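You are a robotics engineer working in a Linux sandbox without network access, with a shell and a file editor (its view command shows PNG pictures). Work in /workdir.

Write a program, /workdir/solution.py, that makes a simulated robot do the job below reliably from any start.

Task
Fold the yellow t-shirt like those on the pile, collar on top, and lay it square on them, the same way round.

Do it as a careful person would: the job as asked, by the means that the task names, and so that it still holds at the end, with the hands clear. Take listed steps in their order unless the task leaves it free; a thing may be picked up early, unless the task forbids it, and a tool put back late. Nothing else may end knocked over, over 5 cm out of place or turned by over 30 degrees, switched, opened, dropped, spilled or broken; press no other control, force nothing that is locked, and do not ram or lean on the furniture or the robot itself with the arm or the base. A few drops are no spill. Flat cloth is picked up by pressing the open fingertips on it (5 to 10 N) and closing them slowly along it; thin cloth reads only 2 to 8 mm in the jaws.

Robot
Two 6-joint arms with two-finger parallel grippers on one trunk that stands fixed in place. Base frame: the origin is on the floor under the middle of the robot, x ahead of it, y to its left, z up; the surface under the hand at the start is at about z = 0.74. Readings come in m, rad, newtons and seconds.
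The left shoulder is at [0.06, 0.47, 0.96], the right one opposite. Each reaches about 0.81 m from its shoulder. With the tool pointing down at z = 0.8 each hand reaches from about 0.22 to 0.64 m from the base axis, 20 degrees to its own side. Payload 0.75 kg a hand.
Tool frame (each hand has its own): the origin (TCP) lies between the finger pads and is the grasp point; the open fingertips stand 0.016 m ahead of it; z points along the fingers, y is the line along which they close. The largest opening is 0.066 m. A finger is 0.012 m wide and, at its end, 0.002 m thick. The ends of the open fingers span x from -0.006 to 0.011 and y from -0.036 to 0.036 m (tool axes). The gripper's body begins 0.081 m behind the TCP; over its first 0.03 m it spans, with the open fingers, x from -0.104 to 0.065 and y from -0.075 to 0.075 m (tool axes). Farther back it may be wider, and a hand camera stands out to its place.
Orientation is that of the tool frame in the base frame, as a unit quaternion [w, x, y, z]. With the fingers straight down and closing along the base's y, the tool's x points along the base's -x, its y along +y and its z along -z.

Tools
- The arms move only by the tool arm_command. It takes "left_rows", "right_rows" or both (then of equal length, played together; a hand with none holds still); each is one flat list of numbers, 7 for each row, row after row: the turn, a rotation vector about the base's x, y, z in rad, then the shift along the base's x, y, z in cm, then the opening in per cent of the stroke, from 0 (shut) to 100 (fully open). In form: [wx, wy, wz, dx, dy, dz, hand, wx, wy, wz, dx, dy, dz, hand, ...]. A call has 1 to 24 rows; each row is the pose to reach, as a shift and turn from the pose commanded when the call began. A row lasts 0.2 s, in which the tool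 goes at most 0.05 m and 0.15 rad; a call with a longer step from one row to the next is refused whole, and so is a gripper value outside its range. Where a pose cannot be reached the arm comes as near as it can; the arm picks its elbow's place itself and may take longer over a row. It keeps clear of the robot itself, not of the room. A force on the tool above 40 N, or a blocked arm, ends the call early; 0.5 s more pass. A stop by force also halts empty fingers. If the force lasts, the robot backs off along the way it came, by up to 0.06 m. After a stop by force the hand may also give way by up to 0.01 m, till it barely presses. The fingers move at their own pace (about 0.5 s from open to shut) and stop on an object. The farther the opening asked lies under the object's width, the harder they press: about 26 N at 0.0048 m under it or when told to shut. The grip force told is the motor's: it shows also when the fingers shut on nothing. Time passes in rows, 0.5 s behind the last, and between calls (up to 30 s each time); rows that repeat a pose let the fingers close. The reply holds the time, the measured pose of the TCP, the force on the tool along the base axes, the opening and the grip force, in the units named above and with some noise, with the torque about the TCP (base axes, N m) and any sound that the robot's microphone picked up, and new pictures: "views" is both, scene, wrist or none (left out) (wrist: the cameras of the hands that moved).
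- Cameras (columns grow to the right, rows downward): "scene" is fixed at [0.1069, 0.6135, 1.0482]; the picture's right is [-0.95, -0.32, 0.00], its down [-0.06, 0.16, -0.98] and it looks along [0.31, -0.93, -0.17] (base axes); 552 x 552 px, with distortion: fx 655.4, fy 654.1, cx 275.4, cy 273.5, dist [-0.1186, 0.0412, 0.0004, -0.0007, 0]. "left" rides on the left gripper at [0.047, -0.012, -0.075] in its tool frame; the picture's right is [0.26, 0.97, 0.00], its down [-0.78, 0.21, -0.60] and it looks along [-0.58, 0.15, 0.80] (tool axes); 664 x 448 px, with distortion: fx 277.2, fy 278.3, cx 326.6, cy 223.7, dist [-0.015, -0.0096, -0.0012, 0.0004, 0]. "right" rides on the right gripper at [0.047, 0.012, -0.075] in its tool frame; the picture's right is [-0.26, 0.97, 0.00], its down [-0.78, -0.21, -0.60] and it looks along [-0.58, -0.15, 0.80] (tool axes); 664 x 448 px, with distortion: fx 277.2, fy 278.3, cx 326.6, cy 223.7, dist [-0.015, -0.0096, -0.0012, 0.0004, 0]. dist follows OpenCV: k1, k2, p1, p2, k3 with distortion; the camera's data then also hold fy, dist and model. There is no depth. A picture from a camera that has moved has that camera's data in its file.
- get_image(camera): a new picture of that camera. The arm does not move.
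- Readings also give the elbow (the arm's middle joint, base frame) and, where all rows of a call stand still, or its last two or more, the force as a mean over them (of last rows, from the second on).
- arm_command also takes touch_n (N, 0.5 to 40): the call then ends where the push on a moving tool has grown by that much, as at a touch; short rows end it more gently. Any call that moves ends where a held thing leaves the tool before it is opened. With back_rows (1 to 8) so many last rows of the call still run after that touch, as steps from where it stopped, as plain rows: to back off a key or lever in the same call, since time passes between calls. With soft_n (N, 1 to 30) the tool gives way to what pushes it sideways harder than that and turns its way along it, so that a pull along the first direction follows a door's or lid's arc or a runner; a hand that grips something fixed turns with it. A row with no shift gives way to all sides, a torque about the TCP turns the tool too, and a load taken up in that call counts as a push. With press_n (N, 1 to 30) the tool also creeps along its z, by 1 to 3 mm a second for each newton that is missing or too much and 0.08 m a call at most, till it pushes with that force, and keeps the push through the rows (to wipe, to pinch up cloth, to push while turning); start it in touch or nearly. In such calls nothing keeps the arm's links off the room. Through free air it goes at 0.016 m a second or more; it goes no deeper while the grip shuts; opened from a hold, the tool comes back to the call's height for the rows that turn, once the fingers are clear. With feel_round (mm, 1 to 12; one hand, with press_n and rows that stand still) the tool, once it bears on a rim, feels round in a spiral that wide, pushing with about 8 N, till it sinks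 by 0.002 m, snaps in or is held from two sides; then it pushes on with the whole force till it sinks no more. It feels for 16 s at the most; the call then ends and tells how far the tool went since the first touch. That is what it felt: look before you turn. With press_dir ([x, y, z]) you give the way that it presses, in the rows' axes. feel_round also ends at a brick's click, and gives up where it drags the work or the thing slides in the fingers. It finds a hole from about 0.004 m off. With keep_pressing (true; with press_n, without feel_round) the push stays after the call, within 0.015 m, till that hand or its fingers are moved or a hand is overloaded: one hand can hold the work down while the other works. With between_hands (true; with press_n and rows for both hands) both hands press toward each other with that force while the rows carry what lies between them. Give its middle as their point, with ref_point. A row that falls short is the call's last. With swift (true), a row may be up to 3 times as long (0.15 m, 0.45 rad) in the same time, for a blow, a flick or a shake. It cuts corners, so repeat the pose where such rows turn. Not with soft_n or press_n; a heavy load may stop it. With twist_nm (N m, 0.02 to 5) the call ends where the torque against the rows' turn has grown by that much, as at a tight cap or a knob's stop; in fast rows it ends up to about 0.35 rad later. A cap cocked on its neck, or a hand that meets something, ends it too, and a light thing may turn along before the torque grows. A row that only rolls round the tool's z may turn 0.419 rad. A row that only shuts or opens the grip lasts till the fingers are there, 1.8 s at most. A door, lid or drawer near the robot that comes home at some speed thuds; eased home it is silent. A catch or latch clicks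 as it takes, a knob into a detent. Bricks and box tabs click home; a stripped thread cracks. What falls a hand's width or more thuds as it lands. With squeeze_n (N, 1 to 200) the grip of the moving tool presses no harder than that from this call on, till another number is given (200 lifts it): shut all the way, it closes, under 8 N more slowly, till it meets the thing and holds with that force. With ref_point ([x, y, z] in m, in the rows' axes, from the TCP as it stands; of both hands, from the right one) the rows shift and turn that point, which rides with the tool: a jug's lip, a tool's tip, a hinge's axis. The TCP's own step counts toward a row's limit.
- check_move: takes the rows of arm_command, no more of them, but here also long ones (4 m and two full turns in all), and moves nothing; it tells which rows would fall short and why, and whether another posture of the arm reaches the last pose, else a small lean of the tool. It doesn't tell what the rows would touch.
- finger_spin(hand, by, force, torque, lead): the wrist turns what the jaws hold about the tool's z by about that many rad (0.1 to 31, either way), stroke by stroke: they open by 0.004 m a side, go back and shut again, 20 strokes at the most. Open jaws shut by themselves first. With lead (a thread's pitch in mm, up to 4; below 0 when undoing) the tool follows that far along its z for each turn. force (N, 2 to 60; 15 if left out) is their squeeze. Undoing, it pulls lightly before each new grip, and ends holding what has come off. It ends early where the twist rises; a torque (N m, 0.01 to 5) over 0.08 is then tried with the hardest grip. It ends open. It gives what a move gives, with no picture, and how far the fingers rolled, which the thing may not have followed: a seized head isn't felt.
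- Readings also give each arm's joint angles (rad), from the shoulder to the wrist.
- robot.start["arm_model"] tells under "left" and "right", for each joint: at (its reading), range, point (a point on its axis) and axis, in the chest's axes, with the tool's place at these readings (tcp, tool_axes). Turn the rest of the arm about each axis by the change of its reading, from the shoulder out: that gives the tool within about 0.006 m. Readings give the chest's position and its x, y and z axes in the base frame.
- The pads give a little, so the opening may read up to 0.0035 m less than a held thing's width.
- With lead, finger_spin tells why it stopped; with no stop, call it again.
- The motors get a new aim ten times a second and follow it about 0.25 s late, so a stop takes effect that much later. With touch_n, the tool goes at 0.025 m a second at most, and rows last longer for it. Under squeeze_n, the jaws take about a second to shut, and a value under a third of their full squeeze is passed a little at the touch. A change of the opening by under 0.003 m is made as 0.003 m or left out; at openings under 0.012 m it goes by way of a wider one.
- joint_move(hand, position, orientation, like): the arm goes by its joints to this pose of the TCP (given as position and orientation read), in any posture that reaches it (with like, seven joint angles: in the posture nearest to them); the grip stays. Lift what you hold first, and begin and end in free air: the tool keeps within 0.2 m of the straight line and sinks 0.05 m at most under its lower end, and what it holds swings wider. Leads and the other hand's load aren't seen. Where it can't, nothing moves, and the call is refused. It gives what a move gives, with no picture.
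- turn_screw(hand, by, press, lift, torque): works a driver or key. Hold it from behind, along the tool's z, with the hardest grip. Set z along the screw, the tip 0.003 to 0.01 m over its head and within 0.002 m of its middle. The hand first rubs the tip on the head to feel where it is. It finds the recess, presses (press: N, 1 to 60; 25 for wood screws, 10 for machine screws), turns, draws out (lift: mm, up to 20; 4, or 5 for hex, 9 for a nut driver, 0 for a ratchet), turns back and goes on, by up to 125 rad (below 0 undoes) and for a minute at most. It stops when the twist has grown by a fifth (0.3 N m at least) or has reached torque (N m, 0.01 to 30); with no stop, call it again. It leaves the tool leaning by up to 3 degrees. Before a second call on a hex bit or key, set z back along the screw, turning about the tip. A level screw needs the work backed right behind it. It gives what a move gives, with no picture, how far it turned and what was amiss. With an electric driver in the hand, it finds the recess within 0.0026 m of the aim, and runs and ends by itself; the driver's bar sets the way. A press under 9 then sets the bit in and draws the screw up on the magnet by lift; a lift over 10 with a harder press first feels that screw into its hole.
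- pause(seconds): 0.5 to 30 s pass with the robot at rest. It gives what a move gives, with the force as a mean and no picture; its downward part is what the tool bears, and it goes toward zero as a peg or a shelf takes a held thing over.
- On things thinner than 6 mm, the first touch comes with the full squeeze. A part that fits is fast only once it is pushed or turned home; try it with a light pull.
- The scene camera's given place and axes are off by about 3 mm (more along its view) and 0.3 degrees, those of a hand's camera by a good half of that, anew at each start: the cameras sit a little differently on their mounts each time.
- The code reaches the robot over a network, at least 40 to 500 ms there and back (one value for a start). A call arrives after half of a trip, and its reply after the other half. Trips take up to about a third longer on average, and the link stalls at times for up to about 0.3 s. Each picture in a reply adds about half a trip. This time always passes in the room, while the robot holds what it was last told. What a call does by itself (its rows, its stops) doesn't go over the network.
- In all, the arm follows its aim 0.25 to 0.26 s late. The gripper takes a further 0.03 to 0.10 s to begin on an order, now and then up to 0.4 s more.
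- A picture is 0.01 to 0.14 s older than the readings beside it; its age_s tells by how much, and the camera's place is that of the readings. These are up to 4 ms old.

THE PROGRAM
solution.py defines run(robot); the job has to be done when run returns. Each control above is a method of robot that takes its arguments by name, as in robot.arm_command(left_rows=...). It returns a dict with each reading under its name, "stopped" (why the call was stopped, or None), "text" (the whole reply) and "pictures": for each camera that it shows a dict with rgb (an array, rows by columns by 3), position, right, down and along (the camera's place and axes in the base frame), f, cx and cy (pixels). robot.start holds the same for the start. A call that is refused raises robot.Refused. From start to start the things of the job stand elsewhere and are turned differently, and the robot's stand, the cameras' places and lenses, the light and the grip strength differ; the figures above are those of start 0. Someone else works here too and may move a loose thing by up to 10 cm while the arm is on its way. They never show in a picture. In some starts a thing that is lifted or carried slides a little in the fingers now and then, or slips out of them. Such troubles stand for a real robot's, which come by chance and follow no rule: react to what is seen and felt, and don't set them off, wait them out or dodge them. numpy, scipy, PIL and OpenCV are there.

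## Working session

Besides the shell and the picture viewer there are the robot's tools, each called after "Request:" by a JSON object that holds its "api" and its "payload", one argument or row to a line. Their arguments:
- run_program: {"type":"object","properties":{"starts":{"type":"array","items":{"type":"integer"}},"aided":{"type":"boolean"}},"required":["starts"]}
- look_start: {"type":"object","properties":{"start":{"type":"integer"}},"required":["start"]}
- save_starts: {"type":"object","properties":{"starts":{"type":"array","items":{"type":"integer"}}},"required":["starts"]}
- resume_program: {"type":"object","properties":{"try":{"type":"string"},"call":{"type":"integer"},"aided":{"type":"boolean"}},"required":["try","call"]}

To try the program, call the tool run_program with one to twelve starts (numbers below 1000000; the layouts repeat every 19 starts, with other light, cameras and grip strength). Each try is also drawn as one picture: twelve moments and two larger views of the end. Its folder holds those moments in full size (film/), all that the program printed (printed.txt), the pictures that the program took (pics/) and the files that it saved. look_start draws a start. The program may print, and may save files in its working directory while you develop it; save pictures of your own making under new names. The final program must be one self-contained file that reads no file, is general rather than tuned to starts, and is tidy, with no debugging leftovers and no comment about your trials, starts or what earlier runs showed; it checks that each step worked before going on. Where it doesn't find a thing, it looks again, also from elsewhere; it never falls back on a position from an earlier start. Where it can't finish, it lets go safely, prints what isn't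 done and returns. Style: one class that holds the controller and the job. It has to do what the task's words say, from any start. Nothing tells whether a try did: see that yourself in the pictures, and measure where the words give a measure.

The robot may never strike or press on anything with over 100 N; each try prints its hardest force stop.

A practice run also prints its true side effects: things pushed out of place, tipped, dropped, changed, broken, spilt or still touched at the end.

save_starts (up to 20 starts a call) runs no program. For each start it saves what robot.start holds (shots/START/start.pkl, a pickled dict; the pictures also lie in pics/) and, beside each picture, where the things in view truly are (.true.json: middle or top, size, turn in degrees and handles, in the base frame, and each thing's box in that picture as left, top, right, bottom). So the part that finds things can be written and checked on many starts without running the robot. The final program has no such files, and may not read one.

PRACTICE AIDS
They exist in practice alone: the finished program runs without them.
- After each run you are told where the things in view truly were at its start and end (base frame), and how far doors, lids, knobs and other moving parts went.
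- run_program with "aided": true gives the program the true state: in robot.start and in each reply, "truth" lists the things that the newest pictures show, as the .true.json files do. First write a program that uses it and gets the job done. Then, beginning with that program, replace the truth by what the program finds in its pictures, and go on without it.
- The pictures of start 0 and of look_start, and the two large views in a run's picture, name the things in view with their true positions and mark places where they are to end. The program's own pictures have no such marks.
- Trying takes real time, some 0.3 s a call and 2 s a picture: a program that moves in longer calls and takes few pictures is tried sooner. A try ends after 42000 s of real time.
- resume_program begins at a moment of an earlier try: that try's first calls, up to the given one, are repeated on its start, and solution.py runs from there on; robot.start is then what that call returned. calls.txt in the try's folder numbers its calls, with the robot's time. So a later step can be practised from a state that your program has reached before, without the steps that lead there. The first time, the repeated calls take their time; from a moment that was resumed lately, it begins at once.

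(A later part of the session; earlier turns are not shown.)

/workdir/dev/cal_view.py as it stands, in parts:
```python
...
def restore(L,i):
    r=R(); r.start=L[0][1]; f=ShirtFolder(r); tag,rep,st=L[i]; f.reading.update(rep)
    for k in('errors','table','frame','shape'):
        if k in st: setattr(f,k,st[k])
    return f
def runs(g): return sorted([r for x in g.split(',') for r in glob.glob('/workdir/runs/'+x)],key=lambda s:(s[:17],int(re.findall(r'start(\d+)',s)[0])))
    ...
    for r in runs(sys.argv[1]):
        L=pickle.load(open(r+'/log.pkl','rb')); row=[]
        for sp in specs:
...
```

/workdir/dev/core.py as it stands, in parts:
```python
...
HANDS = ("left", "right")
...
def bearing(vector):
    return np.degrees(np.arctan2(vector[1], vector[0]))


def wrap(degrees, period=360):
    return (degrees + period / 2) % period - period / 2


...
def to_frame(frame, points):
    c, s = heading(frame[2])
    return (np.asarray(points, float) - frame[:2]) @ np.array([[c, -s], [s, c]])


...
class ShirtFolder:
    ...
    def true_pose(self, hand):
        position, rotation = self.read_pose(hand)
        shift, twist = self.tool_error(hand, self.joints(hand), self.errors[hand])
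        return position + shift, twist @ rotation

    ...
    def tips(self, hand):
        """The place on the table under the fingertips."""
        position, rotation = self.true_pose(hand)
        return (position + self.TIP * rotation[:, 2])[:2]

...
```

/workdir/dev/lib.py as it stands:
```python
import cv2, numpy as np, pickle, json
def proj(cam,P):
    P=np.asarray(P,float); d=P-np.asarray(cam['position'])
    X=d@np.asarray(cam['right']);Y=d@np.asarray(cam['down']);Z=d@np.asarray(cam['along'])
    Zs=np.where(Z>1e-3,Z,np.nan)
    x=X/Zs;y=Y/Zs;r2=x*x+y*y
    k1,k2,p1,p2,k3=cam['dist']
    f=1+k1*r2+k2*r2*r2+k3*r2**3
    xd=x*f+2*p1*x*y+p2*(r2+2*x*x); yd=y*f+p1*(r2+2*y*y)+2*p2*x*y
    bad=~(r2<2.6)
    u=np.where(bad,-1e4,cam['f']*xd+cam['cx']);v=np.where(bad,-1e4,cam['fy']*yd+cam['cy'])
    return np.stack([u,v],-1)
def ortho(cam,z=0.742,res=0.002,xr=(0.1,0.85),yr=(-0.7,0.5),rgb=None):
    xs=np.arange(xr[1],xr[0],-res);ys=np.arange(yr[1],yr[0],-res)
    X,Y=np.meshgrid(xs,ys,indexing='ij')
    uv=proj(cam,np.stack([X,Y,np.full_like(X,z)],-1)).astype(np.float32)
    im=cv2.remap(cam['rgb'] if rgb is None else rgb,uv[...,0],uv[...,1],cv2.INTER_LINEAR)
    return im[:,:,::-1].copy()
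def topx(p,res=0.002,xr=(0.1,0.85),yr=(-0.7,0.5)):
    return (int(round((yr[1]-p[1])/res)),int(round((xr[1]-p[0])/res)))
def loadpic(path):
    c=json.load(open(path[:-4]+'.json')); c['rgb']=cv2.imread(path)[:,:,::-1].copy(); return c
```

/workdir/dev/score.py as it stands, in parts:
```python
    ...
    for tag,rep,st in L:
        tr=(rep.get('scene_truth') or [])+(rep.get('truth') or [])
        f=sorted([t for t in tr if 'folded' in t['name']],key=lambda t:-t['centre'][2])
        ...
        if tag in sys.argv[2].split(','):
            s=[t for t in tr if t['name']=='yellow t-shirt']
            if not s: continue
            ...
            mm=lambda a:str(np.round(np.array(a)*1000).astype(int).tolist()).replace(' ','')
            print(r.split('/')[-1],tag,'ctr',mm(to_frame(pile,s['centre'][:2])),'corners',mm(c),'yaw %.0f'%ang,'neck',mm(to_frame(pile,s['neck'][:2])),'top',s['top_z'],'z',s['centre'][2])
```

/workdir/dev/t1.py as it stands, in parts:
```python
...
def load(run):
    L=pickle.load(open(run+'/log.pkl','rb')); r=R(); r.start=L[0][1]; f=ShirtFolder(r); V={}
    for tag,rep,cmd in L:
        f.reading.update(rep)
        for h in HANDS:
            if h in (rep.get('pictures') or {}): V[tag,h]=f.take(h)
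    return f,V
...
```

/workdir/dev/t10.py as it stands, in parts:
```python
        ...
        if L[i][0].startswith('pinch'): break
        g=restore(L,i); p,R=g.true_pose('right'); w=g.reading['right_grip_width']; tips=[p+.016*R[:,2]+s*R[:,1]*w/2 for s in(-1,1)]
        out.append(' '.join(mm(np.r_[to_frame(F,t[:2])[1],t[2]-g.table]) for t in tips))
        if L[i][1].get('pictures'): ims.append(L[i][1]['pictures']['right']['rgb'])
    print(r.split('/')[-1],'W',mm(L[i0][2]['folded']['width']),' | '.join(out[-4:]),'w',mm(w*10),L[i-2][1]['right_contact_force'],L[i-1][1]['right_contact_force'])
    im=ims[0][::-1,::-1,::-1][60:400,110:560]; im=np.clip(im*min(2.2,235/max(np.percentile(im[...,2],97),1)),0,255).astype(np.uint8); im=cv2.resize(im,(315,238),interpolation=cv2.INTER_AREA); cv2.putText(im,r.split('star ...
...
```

View /workdir/dev/s.png

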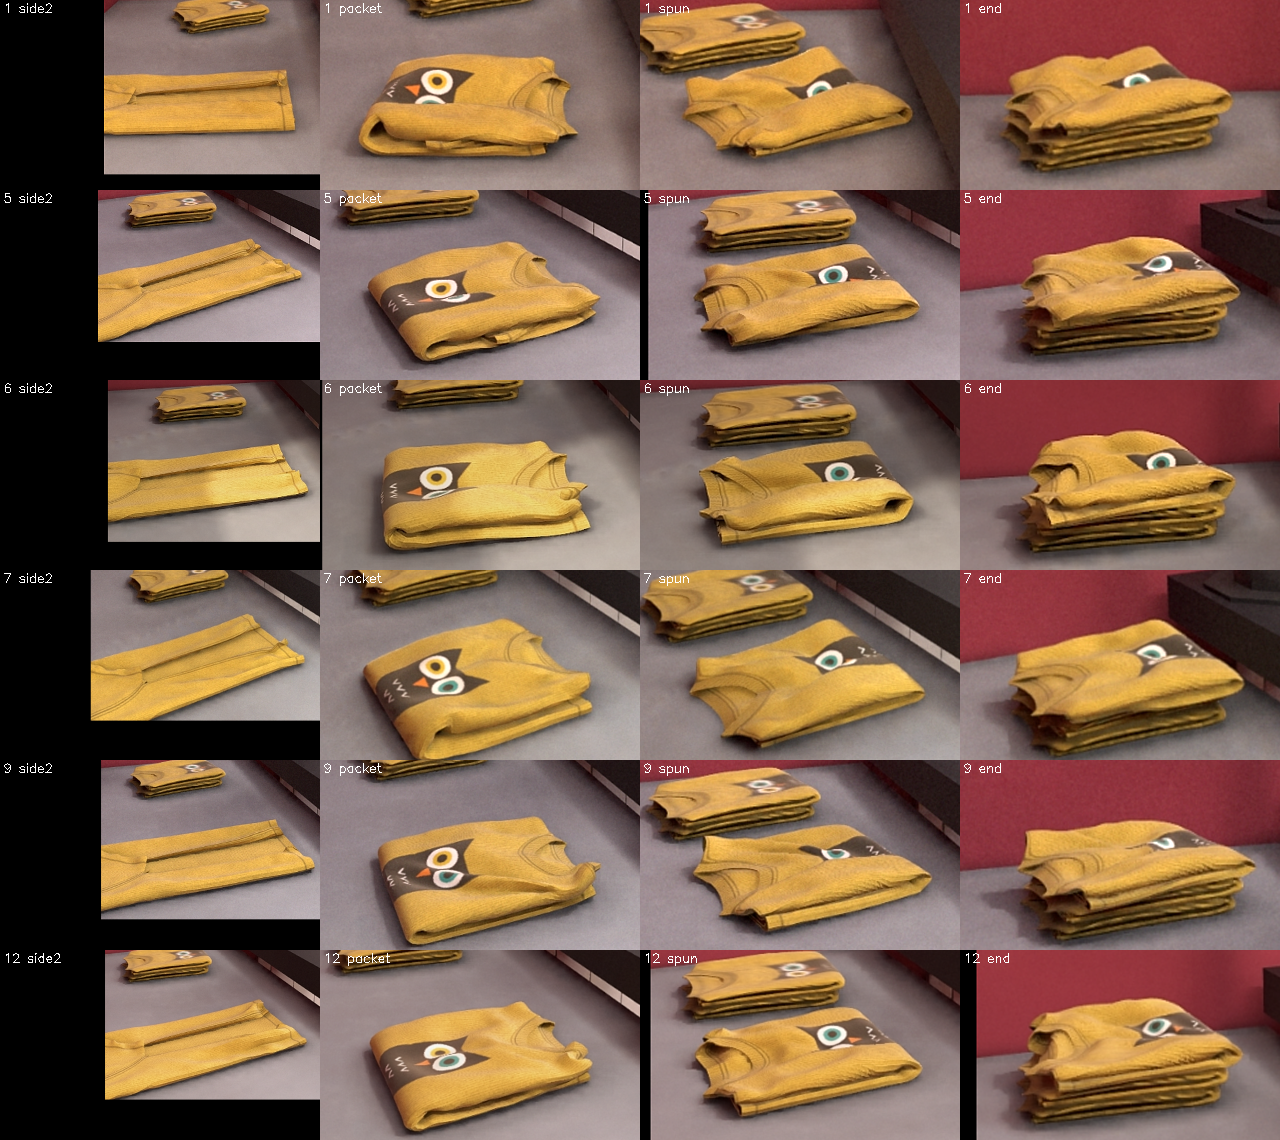

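```bash
cd /workdir; export OMP_NUM_THREADS=1; cat > dev/t11.py <<'E'
import sys,pickle; sys.path.insert(0,'/workdir/dev')
from cal_view import *
mm=lambda a:str(np.round(np.array(a)*1000).astype(int).tolist()).replace(' ','')
for r in runs(sys.argv[1]):
    L=pickle.load(open(r+'/log.pkl','rb')); i0=[i for i,x in enumerate(L) if x[0]=='back']
    if not i0: continue
    i0=i0[0]; F=L[i0][2]['frame']; out={h:[] for h in HANDS}
    for i in range(i0+1,len(L)):
        if L[i][0].startswith('pinch'): break
        g=restore(L,i)
        for h in HANDS:
            p,R=g.true_pose(h); w=g.reading[h+'_grip_width']; tips=[p+.016*R[:,2]+s*R[:,1]*w/2 for s in(-1,1)]; tips.sort(key=lambda t:t[0])
            out[h].append(' '.join(mm(np.r_[to_frame(F,t[:2]),t[2]-g.table]) for t in tips)+' F%.0f'%g.reading[h+'_contact_force'][2]+' w%.1f'%(w*1000)+' ln%.0f'%np.degrees(np.arccos(-R[2,2])))
    tr=[t for t in L[i0][1]['truth'] if t['name']=='yellow t-shirt'][0]; c=to_frame(F,np.array(tr['corners'])[:,:2]); c=c[c[:,0]>0]; c=c[np.argsort(-c[:,1])]
    for h,cc in zip(HANDS,c): print(r.split('start')[-1],h[0],mm(cc),' | '.join(out[h][-2:]))
E
python3 dev/t11.py '019_*'; python3 dev/cal_view.py '019_*' 230 back:left:.5,.7,-.13,.11 /4
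```

```text
0 l [196,102] [176,74,4] [211,94,0] F8 w40.3 ln38 | [187,75,3] [189,77,3] F10 w3.0 ln39
0 r [211,-79] [188,-61,4] [222,-80,1] F7 w40.0 ln39 | [199,-61,4] [202,-64,3] F7 w4.4 ln40
1 l [205,96] [185,71,3] [219,91,-1] F10 w39.8 ln38 | [197,73,1] [200,75,1] F8 w3.6 ln39
1 r [209,-85] [183,-68,2] [218,-88,-2] F6 w40.0 ln35 | [195,-68,0] [198,-70,0] F8 w3.1 ln37
4 l [204,91] [185,68,4] [221,89,0] F5 w41.8 ln36 | [199,71,3] [201,72,3] F9 w2.9 ln38
4 r [208,-89] [187,-67,4] [223,-88,0] F8 w41.8 ln38 | [199,-69,2] [202,-71,2] F7 w3.2 ln40
5 l [205,92] [186,71,3] [222,91,-1] F8 w41.5 ln38 | [198,74,2] [201,75,2] F8 w3.7 ln40
5 r [205,-88] [188,-69,3] [222,-89,-1] F8 w40.0 ln38 | [199,-70,2] [202,-72,2] F8 w4.3 ln40
6 l [217,84] [192,68,5] [227,88,1] F8 w40.6 ln39 | [203,70,4] [207,72,3] F9 w4.1 ln40
6 r [202,-87] [190,-67,4] [224,-87,1] F8 w39.4 ln38 | [202,-71,2] [204,-72,2] F9 w2.3 ln39
7 l [215,88] [190,71,20] [223,84,17] F2 w35.0 ln38 | [196,72,3] [197,73,3] F2 w1.8 ln39
7 r [210,-86] [184,-72,12] [217,-84,9] F-2 w35.0 ln38 | [189,-76,3] [192,-77,3] F2 w3.8 ln39
9 l [205,92] [184,72,23] [222,87,20] F-1 w40.6 ln38 | [187,78,4] [189,79,4] F-1 w1.9 ln38
9 r [207,-89] [186,-69,32] [225,-83,29] F0 w41.8 ln38 | [188,-77,4] [188,-77,4] F-1 w0.0 ln38
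12 l [211,90] [185,68,4] [219,88,1] F9 w39.8 ln39 | [195,69,3] [198,71,3] F9 w3.1 ln40
12 r [206,-89] [186,-71,3] [221,-91,0] F9 w40.0 ln38 | [196,-72,3] [200,-74,2] F8 w4.2 ln40
13 l [213,85] [190,63,3] [224,83,-1] F7 w40.1 ln39 | [202,64,1] [206,67,1] F9 w5.0 ln40
13 r [201,-85] [182,-64,1] [218,-84,-2] F8 w41.6 ln37 | [196,-66,0] [198,-67,0] F8 w2.2 ln39
14 l [224,55] [189,61,5] [224,82,1] F-6 w41.6 ln38 | [198,64,1] [200,65,1] F0 w2.0 ln40
14 r [198,-90] [174,-71,9] [210,-92,5] F0 w41.6 ln38 | [187,-80,2] [187,-80,2] F6 w0.0 ln39
15 l [205,95] [192,76,15] [222,93,13] F0 w35.1 ln39 | [196,77,4] [199,78,4] F4 w2.9 ln39
15 r [198,-94] [180,-77,2] [210,-94,-1] F-1 w35.1 ln29 | [187,-79,2] [191,-81,1] F8 w4.8 ln31
16 l [194,101] [184,67,16] [220,87,12] F2 w40.6 ln38 | [194,75,2] [194,75,2] F3 w0.0 ln39
16 r [207,-75] [188,-58,14] [224,-78,10] F1 w41.6 ln38 | [194,-63,0] [194,-63,0] F4 w0.0 ln39
```

View /workdir/dev/s.png

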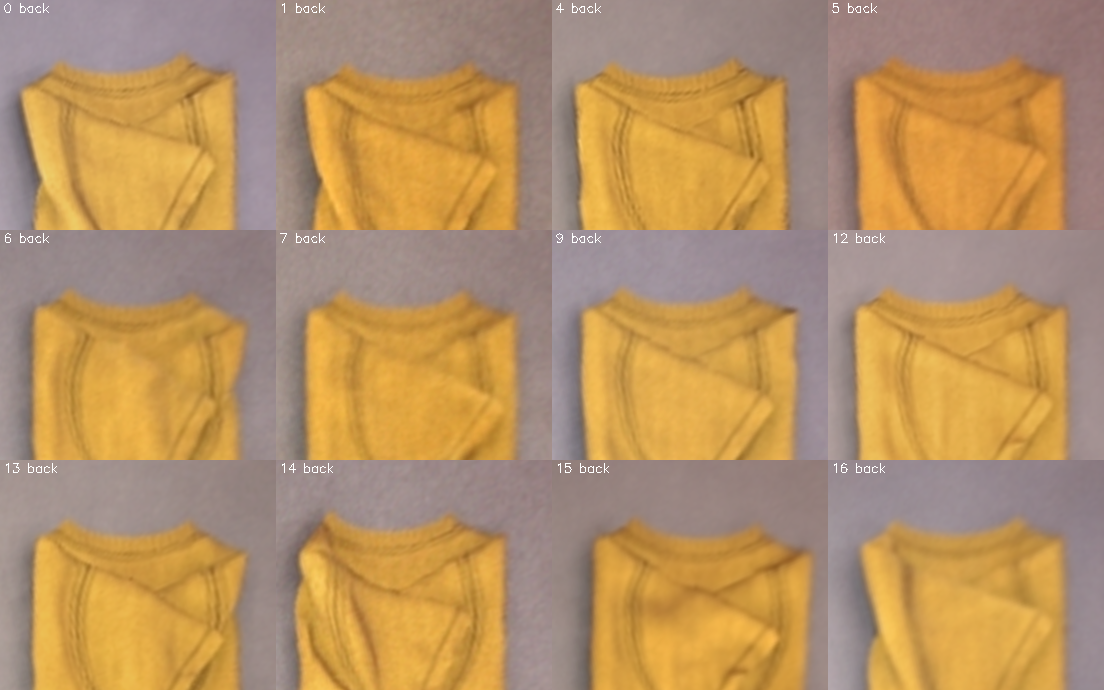

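```bash
cd /workdir; for k in 9 16 7 4; do echo "=== $k"; awk '/^== back /{f=1} f&&/^== pinch/{exit} f' runs/019_start$k/trace.txt | cut -c1-330; done
```

```text
=== 9
== back t=82 [0.42,-0.008,-0.051,0.425,0.174] None
t=86.2 real=1393 rows=15 {} stop=None
   l tip=[0.549 0.133 0.15 ] aim-p=[-2. -2. -0.] dR=[-2. -1.  1.] F=[-8.1, 4.5, 0.7] w=0.0437
   r tip=[ 0.533 -0.141  0.142] aim-p=[17. -4.  7.] dR=[ 1. -1. -0.] F=[-7.7, -4.0, 0.8] w=0.045
t=87.7 real=1399 rows=4 {'views': 'wrist'} stop=None
   l tip=[0.623 0.072 0.061] aim-p=[0. 0. 0.] dR=[0. 0. 0.] F=[-6.8, 4.4, 2.3] w=0.0406
   r tip=[ 0.615 -0.08   0.054] aim-p=[0. 0. 0.] dR=[0. 0. 0.] F=[-13.6, -7.4, 1.4] w=0.0418
   TEXT ['left hand out of reach, approached as far as the arm can: row 3 (row 3: joint 2 at its end (1 is at the shoulder); short by 0.005 m and 0.0 rad)']
t=88.8 real=1403 rows=1 {'views': 'wrist'} stop=None
   l tip=[0.625 0.066 0.062] aim-p=[ 2.  2. -0.] dR=[-0. -0.  0.] F=[-9.4, 4.9, 3.0] w=0.0406
   r tip=[ 0.629 -0.079  0.062] aim-p=[ 0. -3. -1.] dR=[-0.  0. -0.] F=[-15.0, -6.9, 1.0] w=0.0418
t=90.2 real=1407 rows=2 {} stop=None
   l tip=[0.626 0.07  0.033] aim-p=[0. 0. 0.] dR=[0. 0. 0.] F=[7.2, -4.8, -0.3] w=0.0406
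   r tip=[ 0.627 -0.083  0.042] aim-p=[0. 0. 0.] dR=[0. 0. 0.] F=[3.1, 0.6, 2.4] w=0.0418
   TEXT ['left hand out of reach, approached as far as the arm can: row 2 (row 2: joint 2 at its end (1 is at the shoulder); short by 0.024 m and 0.0 rad)', 'right hand out of reach, approached as far as the arm can: row 2 (row 2: joint 2 at its end (1 is at the shoulder); short by 0.025 m and 0.0 rad)']
t=91.7 real=1411 rows=6 {'press_n': 7, 'press_dir': [0, 0, -1]} stop=None
   l tip=[0.626 0.07  0.028] aim-p=[0. 0. 0.] dR=[0. 0. 0.] F=[6.0, -3.8, 0.6] w=0.0406
   r tip=[ 0.627 -0.084  0.033] aim-p=[0. 0. 0.] dR=[0. 0. 0.] F=[3.5, 1.9, 2.2] w=0.0418
   TEXT ['left hand out of reach, approached as far as the arm can: row 4 (row 4: joint 2 at its end (1 is at the shoulder); short by 0.0 m and 0.0 rad)', 'right hand out of reach, approached as far as the arm can: row 4 (row 4: joint 2 at its end (1 is at the shoulder); short by 0.0 m and 0.0 rad)']
t=92.8 real=1415 rows=2 {'press_n': 7, 'press_dir': [0, 0, -1]} stop=None
   l tip=[0.623 0.071 0.022] aim-p=[ 2. -1. -5.] dR=[ 0. -0. -0.] F=[1.3, -1.1, -0.6] w=0.0406
   r tip=[ 0.626 -0.084  0.031] aim-p=[ 1.  1. -5.] dR=[ 0. -0.  0.] F=[7.2, 3.6, 0.1] w=0.0418
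t=95.1 real=1483 rows=8 {'press_n': 7, 'press_dir': [0, 0, -1]} stop=None
   l tip=[0.609 0.071 0.004] aim-p=[-2. -7. -5.] dR=[ 0. -0. -1.] F=[14.1, -5.6, -0.6] w=0.0019
   r tip=[ 0.608 -0.085  0.004] aim-p=[-0.  9. -5.] dR=[ 0. -1.  1.] F=[16.8, 6.8, -0.8] w=0.0
=== 16
== back t=90 [0.424,-0.01,-0.524,0.422,0.169] None
t=94.9 real=1511 rows=16 {} stop=None
   l tip=[0.549 0.122 0.155] aim-p=[ 1.  4. -6.] dR=[-2. -2.  1.] F=[-8.0, 4.9, 0.4] w=0.0434
   r tip=[ 0.536 -0.137  0.143] aim-p=[14. -2.  7.] dR=[ 1. -1. -1.] F=[-6.7, -3.2, 0.7] w=0.0447
t=96.5 real=1518 rows=4 {'views': 'wrist'} stop=None
   l tip=[0.627 0.062 0.069] aim-p=[ 1.  3. -7.] dR=[-3. -1.  1.] F=[-10.7, 5.8, 2.1] w=0.0406
   r tip=[ 0.616 -0.08   0.052] aim-p=[13. -1. 10.] dR=[ 1. -1. -1.] F=[-11.1, -6.0, 2.1] w=0.0416
t=98.3 real=1535 rows=2 {} stop=None
   l tip=[0.624 0.064 0.011] aim-p=[4. 1. 3.] dR=[-0. -1. -0.] F=[-13.2, 7.1, 4.0] w=0.0406
   r tip=[ 0.626 -0.08   0.014] aim-p=[ 3. -1.  1.] dR=[ 0. -0. -0.] F=[-7.2, -3.6, 2.3] w=0.0416
t=99.5 real=1571 rows=6 {'press_n': 7, 'press_dir': [0, 0, -1]} stop=None
   l tip=[0.625 0.063 0.011] aim-p=[0. 0. 0.] dR=[0. 0. 0.] F=[3.1, -1.3, 2.1] w=0.0406
   r tip=[ 0.627 -0.079  0.01 ] aim-p=[0. 0. 0.] dR=[0. 0. 0.] F=[-6.6, -3.8, 3.5] w=0.0416
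   TEXT ['left hand out of reach, approached as far as the arm can: row 2 (row 2: joint 2 at its end (1 is at the shoulder); short by 0.0 m and 0.0 rad)']
t=100.5 real=1600 rows=4 {'press_n': 7, 'press_dir': [0, 0, -1]} stop=None
   l tip=[0.624 0.065 0.007] aim-p=[0. 0. 0.] dR=[0. 0. 0.] F=[7.1, -4.1, 1.0] w=0.0406
   r tip=[ 0.627 -0.079  0.009] aim-p=[0. 0. 0.] dR=[0. 0. 0.] F=[-13.2, -6.2, 2.4] w=0.0416
   TEXT ['left hand out of reach, approached as far as the arm can: row 1 (row 1: joint 2 at its end (1 is at the shoulder); short by 0.001 m and 0.0 rad)']
t=101.5 real=1627 rows=3 {'press_n': 7, 'press_dir': [0, 0, -1]} stop=None
   l tip=[0.623 0.066 0.007] aim-p=[0. 0. 0.] dR=[0. 0. 0.] F=[-11.3, 6.0, 0.7] w=0.0406
   r tip=[ 0.63  -0.081  0.013] aim-p=[0. 0. 0.] dR=[0. 0. 0.] F=[-12.7, -5.9, 3.4] w=0.0416
   TEXT ['left hand out of reach, approached as far as the arm can: row 1 (row 1: joint 2 at its end (1 is at the shoulder); short by 0.003 m and 0.0 rad)']
t=102.6 real=1664 rows=2 {'press_n': 7, 'press_dir': [0, 0, -1]} stop=None
   l tip=[0.627 0.066 0.014] aim-p=[0. 0. 0.] dR=[0. 0. 0.] F=[-2.9, 1.8, 1.1] w=0.0406
   r tip=[ 0.631 -0.083  0.012] aim-p=[0. 0. 0.] dR=[0. 0. 0.] F=[-12.6, -5.3, 3.8] w=0.0416
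   TEXT ['left hand out of reach, approached as far as the arm can: row 1 (row 1: joint 2 at its end (1 is at the shoulder); short by 0.002 m and 0.0 rad)']
t=103.6 real=1696 rows=1 {'press_n': 7, 'press_dir': [0, 0, -1]} stop=None
   l tip=[0.627 0.065 0.014] aim-p=[0. 0. 0.] dR=[0. 0. 0.] F=[0.5, -0.4, 1.5] w=0.0406
   r tip=[ 0.629 -0.08   0.012] aim-p=[0. 0. 0.] dR=[0. 0. 0.] F=[4.2, 1.7, 0.7] w=0.0416
   TEXT ['left hand out of reach, approached as far as the arm can: row 1 (row 1: joint 2 at its end (1 is at the shoulder); short by 0.0 m and 0.0 rad)']
t=106.2 real=1799 rows=8 {'press_n': 7, 'press_dir': [0, 0, -1]} stop=None
   l tip=[0.619 0.064 0.002] aim-p=[-9. -9. -5.] dR=[ 1.  0. -1.] F=[3.0, -0.5, 3.4] w=0.0
   r tip=[ 0.617 -0.075  0.   ] aim-p=[-6.  5. -5.] dR=[-0.  0.  1.] F=[8.4, 2.3, 4.2] w=0.0
=== 7
== back t=81 [0.418,-0.009,0.735,0.427,0.179] None
t=84.6 real=1337 rows=15 {} stop=None
   l tip=[0.546 0.131 0.153] aim-p=[-1.  1. -4.] dR=[-2. -1.  0.] F=[-6.8, 3.8, 0.5] w=0.0451
   r tip=[ 0.532 -0.143  0.146] aim-p=[15. -3.  4.] dR=[ 0. -0. -0.] F=[-7.2, -3.4, 1.3] w=0.0451
t=85.8 real=1343 rows=4 {'views': 'wrist'} stop=None
   l tip=[0.624 0.071 0.064] aim-p=[0. 0. 0.] dR=[0. 0. 0.] F=[-10.1, 5.7, 1.4] w=0.042
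   r tip=[ 0.61  -0.08   0.055] aim-p=[0. 0. 0.] dR=[0. 0. 0.] F=[-11.8, -5.7, 2.1] w=0.042
   TEXT ['left hand out of reach, approached as far as the arm can: row 3 (row 3: joint 2 at its end (1 is at the shoulder); short by 0.004 m and 0.0 rad)']
t=86.7 real=1347 rows=1 {'views': 'wrist'} stop=None
   l tip=[0.62  0.068 0.042] aim-p=[ 5.  2. 20.] dR=[-1. -1.  1.] F=[16.6, -8.9, -4.4] w=0.042
   r tip=[ 0.625 -0.08   0.061] aim-p=[ 0. -3.  0.] dR=[-0.  0. -0.] F=[-14.9, -7.1, 2.2] w=0.042
t=87.9 real=1351 rows=2 {} stop=None
   l tip=[0.63  0.068 0.036] aim-p=[0. 0. 0.] dR=[0. 0. 0.] F=[-4.1, 2.1, 2.7] w=0.042
   r tip=[ 0.625 -0.083  0.025] aim-p=[0. 0. 0.] dR=[0. 0. 0.] F=[-0.8, -0.1, 2.7] w=0.042
   TEXT ['right hand out of reach, approached as far as the arm can: row 2 (row 2: joint 2 at its end (1 is at the shoulder); short by 0.006 m and 0.0 rad)']
t=89.1 real=1373 rows=6 {'press_n': 7, 'press_dir': [0, 0, -1]} stop=None
   l tip=[0.631 0.068 0.03 ] aim-p=[0. 0. 0.] dR=[0. 0. 0.] F=[0.0, -0.1, 2.8] w=0.042
   r tip=[ 0.624 -0.084  0.015] aim-p=[0. 0. 0.] dR=[0. 0. 0.] F=[3.3, 1.2, 1.2] w=0.042
   TEXT ['right hand out of reach, approached as far as the arm can: row 3 (row 3: joint 2 at its end (1 is at the shoulder); short by 0.0 m and 0.0 rad)']
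t=90.3 real=1401 rows=3 {'press_n': 7, 'press_dir': [0, 0, -1]} stop=None
   l tip=[0.627 0.07  0.019] aim-p=[0. 0. 0.] dR=[0. 0. 0.] F=[1.4, -1.8, 0.5] w=0.042
   r tip=[ 0.623 -0.084  0.015] aim-p=[0. 0. 0.] dR=[0. 0. 0.] F=[-3.6, -2.3, 2.1] w=0.042
   TEXT ['right hand out of reach, approached as far as the arm can: row 3 (row 3: joint 2 at its end (1 is at the shoulder); short by 0.0 m and 0.0 rad)']
t=91.6 real=1430 rows=8 {'press_n': 7, 'press_dir': [0, 0, -1]} stop=None
   l tip=[0.624 0.071 0.019] aim-p=[0. 0. 0.] dR=[0. 0. 0.] F=[-10.8, 6.4, 1.5] w=0.035
   r tip=[ 0.62  -0.084  0.01 ] aim-p=[0. 0. 0.] dR=[0. 0. 0.] F=[9.8, 3.7, -1.9] w=0.035
   TEXT ['left hand out of reach, approached as far as the arm can: row 1 (row 1: joint 2 at its end (1 is at the shoulder); short by 0.0 m and 0.0 rad)']
t=93.5 real=1503 rows=7 {'press_n': 7, 'press_dir': [0, 0, -1]} stop=None
   l tip=[0.614 0.066 0.003] aim-p=[-6. -4. -5.] dR=[ 0.  0. -1.] F=[12.4, -6.1, 2.2] w=0.0018
   r tip=[ 0.61  -0.082  0.003] aim-p=[-6.  5. -5.] dR=[-0.  0.  1.] F=[10.1, 3.0, 1.9] w=0.0038
=== 4
== back t=94 [0.42,-0.009,1.496,0.424,0.179] None
t=99.2 real=1533 rows=17 {} stop=None
   l tip=[0.541 0.136 0.149] aim-p=[ 1. -1.  0.] dR=[-2. -1.  0.] F=[-8.0, 4.3, -0.1] w=0.0449
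   r tip=[ 0.536 -0.141  0.144] aim-p=[15. -3.  6.] dR=[ 1. -0. -1.] F=[-6.7, -4.0, 1.4] w=0.0449
t=101.0 real=1540 rows=4 {'views': 'wrist'} stop=None
   l tip=[0.621 0.078 0.058] aim-p=[ 0. -0.  3.] dR=[-2. -1.  0.] F=[-15.6, 8.3, 2.5] w=0.0418
   r tip=[ 0.613 -0.081  0.053] aim-p=[14. -1.  9.] dR=[ 1. -0. -0.] F=[-11.6, -6.5, 1.7] w=0.042
t=102.7 real=1548 rows=2 {} stop=None
   l tip=[0.622 0.074 0.021] aim-p=[-0.  3. -6.] dR=[ 0.  0. -0.] F=[3.1, -1.6, 1.9] w=0.0418
   r tip=[ 0.625 -0.081  0.014] aim-p=[ 2. -1.  1.] dR=[ 0. -1. -0.] F=[-11.6, -6.2, 3.6] w=0.042
t=104.8 real=1607 rows=6 {'press_n': 7, 'press_dir': [0, 0, -1]} stop=None
   l tip=[0.621 0.076 0.002] aim-p=[ 1.  2. -5.] dR=[ 0.  0. -0.] F=[-8.9, 5.3, 5.3] w=0.0418
   r tip=[ 0.627 -0.081  0.002] aim-p=[ 0. -2. -5.] dR=[-0. -0. -0.] F=[-13.1, -7.4, 8.0] w=0.0418
t=107.3 real=1708 rows=8 {'press_n': 7, 'press_dir': [0, 0, -1]} stop=None
   l tip=[0.618 0.068 0.003] aim-p=[-13.  -2.  -5.] dR=[ 1.  2. -1.] F=[11.3, -5.8, 8.6] w=0.0029
   r tip=[ 0.622 -0.073  0.002] aim-p=[-13.   1.  -5.] dR=[-1.  1.  1.] F=[12.4, 5.0, 7.3] w=0.0032
```

```bash
cd /workdir; export OMP_NUM_THREADS=1; grep -c "out of reach" runs/019_*/trace.txt | tr '\n' ' '; python3 - <<'E'
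import sys,pickle; sys.path.insert(0,'dev')
from cal_view import *
import collections
res=collections.OrderedDict()
for r in runs('019_*'):
    L=pickle.load(open(r+'/log.pkl','rb')); g=restore(L,0); last='start'
    for tag,rep,st in L[1:]:
        if tag!='call': last=tag if not tag.startswith('pinch') else last.rstrip('+')+'+'; continue
        for h in HANDS:
            a=g.arms[h]; q=np.array(rep[h+'_joint angles'])[a.used]; m=np.minimum(q-a.range[:,0],a.range[:,1]-q)
            d=res.setdefault((last,h),[9*np.ones(6),0]); d[0]=np.minimum(d[0],m)
        if 'out of reach' in rep['text']: res[(last,'left')][1]+=1
print(g.arms['left'].range, g.arms['left'].points.round(3))
for k,v in res.items():
    if v[0].min()<.25 or v[1]: print(k,v[0].round(2),v[1])
E
```

```text
runs/019_start0/trace.txt:0 runs/019_start1/trace.txt:0 runs/019_start12/trace.txt:0 runs/019_start13/trace.txt:0 runs/019_start14/trace.txt:6 runs/019_start15/trace.txt:5 runs/019_start16/trace.txt:7 runs/019_start4/trace.txt:0 runs/019_start5/trace.txt:0 runs/019_start6/trace.txt:0 runs/019_start7/trace.txt:5 runs/019_start9/trace.txt:7 [[-3.05433  3.05433]
 [-1.81514  1.22173]
 [ 0.03491  3.10669]
 [-3.05433  3.05433]
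 [-1.8326   2.19911]
 [-3.05433  3.05433]] [[0.06  0.47  0.912]
 [0.06  0.47  0.96 ]
 [0.134 0.379 1.243]
 [0.259 0.224 1.252]
 [0.322 0.147 1.257]
 [0.321 0.148 1.152]]
('start', 'left') [2.15 0.98 0.99 1.98 0.23 2.51] 0
('start', 'right') [2.19 1.11 0.97 2.09 0.21 1.6 ] 0
('cal', 'left') [2.38 0.02 0.58 2.27 0.2  2.3 ] 1
('cal', 'right') [2.44 0.   0.55 2.2  0.16 2.38] 0
('slid', 'left') [1.77 0.06 0.68 2.74 0.77 2.55] 0
('slid', 'right') [2.51 0.09 0.67 2.76 0.72 1.88] 0
('slid+', 'left') [1.94 0.35 1.26 2.22 0.17 1.65] 0
('slid+', 'right') [2.3  0.09 0.7  2.2  0.19 2.77] 0
('side1', 'left') [2.49 0.1  0.67 2.82 0.73 1.81] 0
('side1', 'right') [1.78 0.1  0.68 2.85 0.62 2.69] 0
('side1+', 'left') [2.26 0.05 0.67 2.27 0.19 2.44] 0
('side1+', 'right') [1.96 0.45 1.31 2.16 0.15 1.87] 0
('side2', 'left') [2.58 1.27 1.25 2.27 0.19 2.44] 0
('side2', 'right') [1.97 0.19 0.78 2.21 0.19 1.95] 0
('back', 'left') [ 2.52 -0.02  0.37  2.38  1.09  0.54] 22
('back', 'right') [ 2.53 -0.01  0.42  2.26  1.11  0.65] 0
('back+', 'left') [2.49 0.   0.59 2.4  1.03 0.68] 5
('back+', 'right') [ 2.5  -0.01  0.53  2.26  0.94  0.73] 0
('laid', 'right') [2.23 0.66 0.99 1.91 0.2  1.57] 0
('packet', 'left') [2.61 0.95 0.97 1.96 0.08 2.41] 0
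('packet', 'right') [2.02 0.11 0.61 2.   0.18 0.49] 0
('lay3', 'right') [2.86 0.84 0.74 1.99 0.18 1.57] 0
('sq1', 'right') [2.6  0.87 0.75 2.   0.19 1.57] 0
('withdraw', 'left') [2.5  0.09 0.58 1.93 0.08 0.54] 0
('withdraw', 'right') [2.56 0.12 0.88 1.97 0.19 0.64] 0
('back3', 'left') [ 2.51 -0.01  0.54  2.49  1.26  0.63] 2
('back3', 'right') [2.6  0.07 0.75 2.26 1.4  0.75] 0
('packet2', 'right') [2.16 0.18 0.72 1.98 0.21 0.68] 0
('withdraw2', 'right') [2.5  0.72 1.21 2.   0.22 1.56] 0
```

```bash
cd /workdir; export OMP_NUM_THREADS=1; python3 - <<'E'
import sys,pickle; sys.path.insert(0,'dev')
from cal_view import *
mm=lambda a:str(np.round(np.array(a)*1000).astype(int).tolist()).replace(' ','')
for k in [0,1,5,6,7,9,12,13,15]:
    L=pickle.load(open(f'runs/019_start{k}/log.pkl','rb'))
    f=sorted([t for t in L[0][1]['truth'] if 'folded' in t['name']],key=lambda t:-t['centre'][2])[0]; F=np.r_[f['centre'][:2],f['yaw']+90]; n=0
    for i,(tag,rep,st) in enumerate(L):
        if tag=='spun': n=1; print(k,'seen pile',mm(to_frame(F,st['pile']['frame'][:2])),'%.1f'%(st['pile']['frame'][2]-F[2]))
        if n and (tag in('spun','lay1','lay2','lay3','sq1') or tag.startswith('pinch')):
            tr=(rep.get('scene_truth') or [])+(rep.get('truth') or [])
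            s=[t for t in tr if t['name']=='yellow t-shirt'][0]; f=lambda p:to_frame(F,np.array(p)[...,:2]); g=restore(L,i); p,R=g.true_pose('right')
            c=f(s['corners']); c=c[np.argsort(np.arctan2(*(c-c.mean(0)).T[::-1]))]
            if not tag.startswith('pinch'): print('   ',tag,'ctr',mm(f(s['centre'])),'corn',mm(c),'neck',mm(f(s['neck'])),end=' ')
            if tag[:2] in('la','pi'): print('    hand',mm(f(g.tips('right'))),mm(p[2]-.016-g.table),'yaw %.0f'%(wrap(bearing(-R[:2,0])-F[2])),end='')
            print()
E
```

```text
0 seen pile [-1,-1] 0.6
    spun ctr [-10,267] corn [[-98,181],[97,180],[78,366],[-107,357]] neck [103,268] 
    hand [-1,218] 6 yaw -1
    lay1 ctr [-17,152] corn [[-81,70],[71,71],[62,247],[-119,217]] neck [88,145]     hand [-6,116] 97 yaw 0
    lay2 ctr [-16,18] corn [[-84,-73],[75,-77],[74,115],[-120,93]] neck [88,14]     hand [-4,-41] 99 yaw 0
    lay3 ctr [-14,0] corn [[-85,-92],[86,-91],[66,112],[-118,80]] neck [92,-1]     hand [0,-68] 65 yaw 1
    sq1 ctr [-15,-1] corn [[-91,-92],[89,-92],[67,111],[-118,81]] neck [91,-3] 
1 seen pile [-3,-4] 0.2
    spun ctr [-3,265] corn [[-86,177],[105,182],[98,357],[-103,348]] neck [110,272] 
    hand [8,211] 5 yaw 1
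    lay1 ctr [-19,139] corn [[-103,92],[89,87],[89,201],[-115,204]] neck [93,126]     hand [-13,111] 119 yaw 0
    lay2 ctr [-18,27] corn [[-101,-37],[76,-63],[85,116],[-117,105]] neck [85,19]     hand [-11,-30] 123 yaw 0
    lay3 ctr [-17,6] corn [[-99,-72],[79,-90],[85,104],[-117,94]] neck [92,9]     hand [-10,-65] 61 yaw 0
    sq1 ctr [-16,0] corn [[-99,-87],[87,-96],[85,100],[-116,87]] neck [96,6] 
5 seen pile [3,-1] -0.4
    spun ctr [-5,266] corn [[-87,168],[107,186],[81,369],[-113,348]] neck [107,271] 
    hand [10,223] 5 yaw 6
    lay1 ctr [-10,142] corn [[-70,65],[106,107],[78,217],[-117,191]] neck [99,136]     hand [1,119] 119 yaw 0
    lay2 ctr [-14,14] corn [[-68,-79],[89,-50],[78,106],[-120,84]] neck [95,7]     hand [-2,-31] 123 yaw -0
    lay3 ctr [-12,-3] corn [[-81,-102],[92,-84],[78,102],[-119,78]] neck [96,-1]     hand [1,-67] 62 yaw -0
    sq1 ctr [-12,-6] corn [[-87,-103],[97,-94],[78,101],[-120,78]] neck [95,-3] 
6 seen pile [-2,-2] 0.0
    spun ctr [-8,270] corn [[-99,183],[104,178],[94,367],[-103,358]] neck [105,267] 
    hand [4,225] 7 yaw -1
    lay1 ctr [-16,129] corn [[-68,59],[94,97],[81,199],[-120,167]] neck [73,118]     hand [-4,113] 145 yaw -0
    lay2 ctr [-17,25] corn [[-73,-62],[96,-24],[79,119],[-123,87]] neck [82,16]     hand [-5,-20] 145 yaw -0
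    lay3 ctr [-16,-3] corn [[-79,-100],[89,-64],[80,113],[-122,71]] neck [87,0]     hand [-5,-67] 67 yaw -0
    sq1 ctr [-17,-4] corn [[-88,-102],[89,-66],[80,113],[-122,72]] neck [87,0] 
7 seen pile [-3,-4] -0.6
    spun ctr [-4,261] corn [[-100,175],[89,156],[97,356],[-105,352]] neck [107,263] 
    hand [3,209] 3 yaw 1
    lay1 ctr [-10,157] corn [[-88,79],[116,120],[94,236],[-110,232]] neck [101,142]     hand [-6,117] 94 yaw -1
    lay2 ctr [-13,19] corn [[-95,-67],[114,-31],[89,110],[-111,104]] neck [98,11]     hand [-9,-47] 98 yaw -1
    lay3 ctr [-11,-1] corn [[-94,-90],[116,-57],[92,94],[-109,93]] neck [100,-5]     hand [-7,-75] 64 yaw -0
    sq1 ctr [-11,-2] corn [[-95,-90],[91,-96],[91,94],[-110,93]] neck [101,-4] 
9 seen pile [3,-2] 0.3
    spun ctr [-3,270] corn [[-97,174],[96,176],[90,368],[-106,361]] neck [104,256] 
    hand [6,222] 4 yaw 0
    lay1 ctr [-9,139] corn [[-77,61],[106,95],[82,207],[-117,199]] neck [95,117]     hand [-1,115] 118 yaw 1
    lay2 ctr [-13,14] corn [[-87,-78],[104,-41],[78,107],[-120,88]] neck [91,-6]     hand [-6,-33] 122 yaw 1
    lay3 ctr [-10,-1] corn [[-89,-104],[112,-52],[76,109],[-121,82]] neck [95,-5]     hand [0,-68] 63 yaw 0
    sq1 ctr [-10,-3] corn [[-95,-108],[95,-91],[76,109],[-120,81]] neck [96,-4] 
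12 seen pile [-4,-2] 0.7
    spun ctr [-17,259] corn [[-106,166],[96,189],[70,363],[-126,340]] neck [94,263] 
    hand [-3,215] 7 yaw 5
    lay1 ctr [-19,126] corn [[-90,67],[79,80],[77,182],[-117,170]] neck [81,111]     hand [-9,113] 143 yaw 1
    lay2 ctr [-17,22] corn [[-92,-54],[83,-46],[77,106],[-124,90]] neck [84,4]     hand [-7,-20] 144 yaw 1
    lay3 ctr [-15,-5] corn [[-92,-97],[90,-81],[74,106],[-123,77]] neck [86,-9]     hand [-5,-68] 63 yaw 1
    sq1 ctr [-16,-7] corn [[-98,-100],[93,-82],[74,105],[-123,77]] neck [87,-10] 
13 seen pile [-1,-5] 0.6
    spun ctr [74,252] corn [[-13,158],[188,170],[169,350],[-31,333]] neck [188,251] 
    hand [87,197] 6 yaw 3
    lay1 ctr [-13,124] corn [[-81,59],[75,73],[88,180],[-105,164]] neck [78,101]     hand [-2,110] 150 yaw 1
    lay2 ctr [-19,28] corn [[-90,-57],[69,-51],[76,119],[-122,89]] neck [81,14]     hand [-7,-18] 150 yaw 1
    lay3 ctr [-15,-3] corn [[-87,-102],[85,-87],[76,110],[-121,72]] neck [91,-3]     hand [-1,-70] 65 yaw 1
    sq1 ctr [-15,-4] corn [[-91,-104],[88,-86],[78,108],[-121,72]] neck [91,-4] 
15 seen pile [6,-4] 0.5
    spun ctr [-10,269] corn [[-92,170],[104,185],[75,373],[-124,346]] neck [99,285] 
    hand [8,213] 3 yaw 6
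    lay1 ctr [-13,136] corn [[-88,76],[81,76],[79,201],[-121,171]] neck [92,131]     hand [1,118] 146 yaw 1
    lay2 ctr [-14,15] corn [[-91,-64],[79,-67],[74,108],[-123,75]] neck [83,4]     hand [0,-26] 148 yaw 1
    lay3 ctr [-12,-6] corn [[-90,-106],[90,-98],[72,108],[-124,71]] neck [79,1]     hand [3,-74] 66 yaw 1
    sq1 ctr [-12,-8] corn [[-94,-114],[95,-98],[73,107],[-124,71]] neck [80,0] 
```

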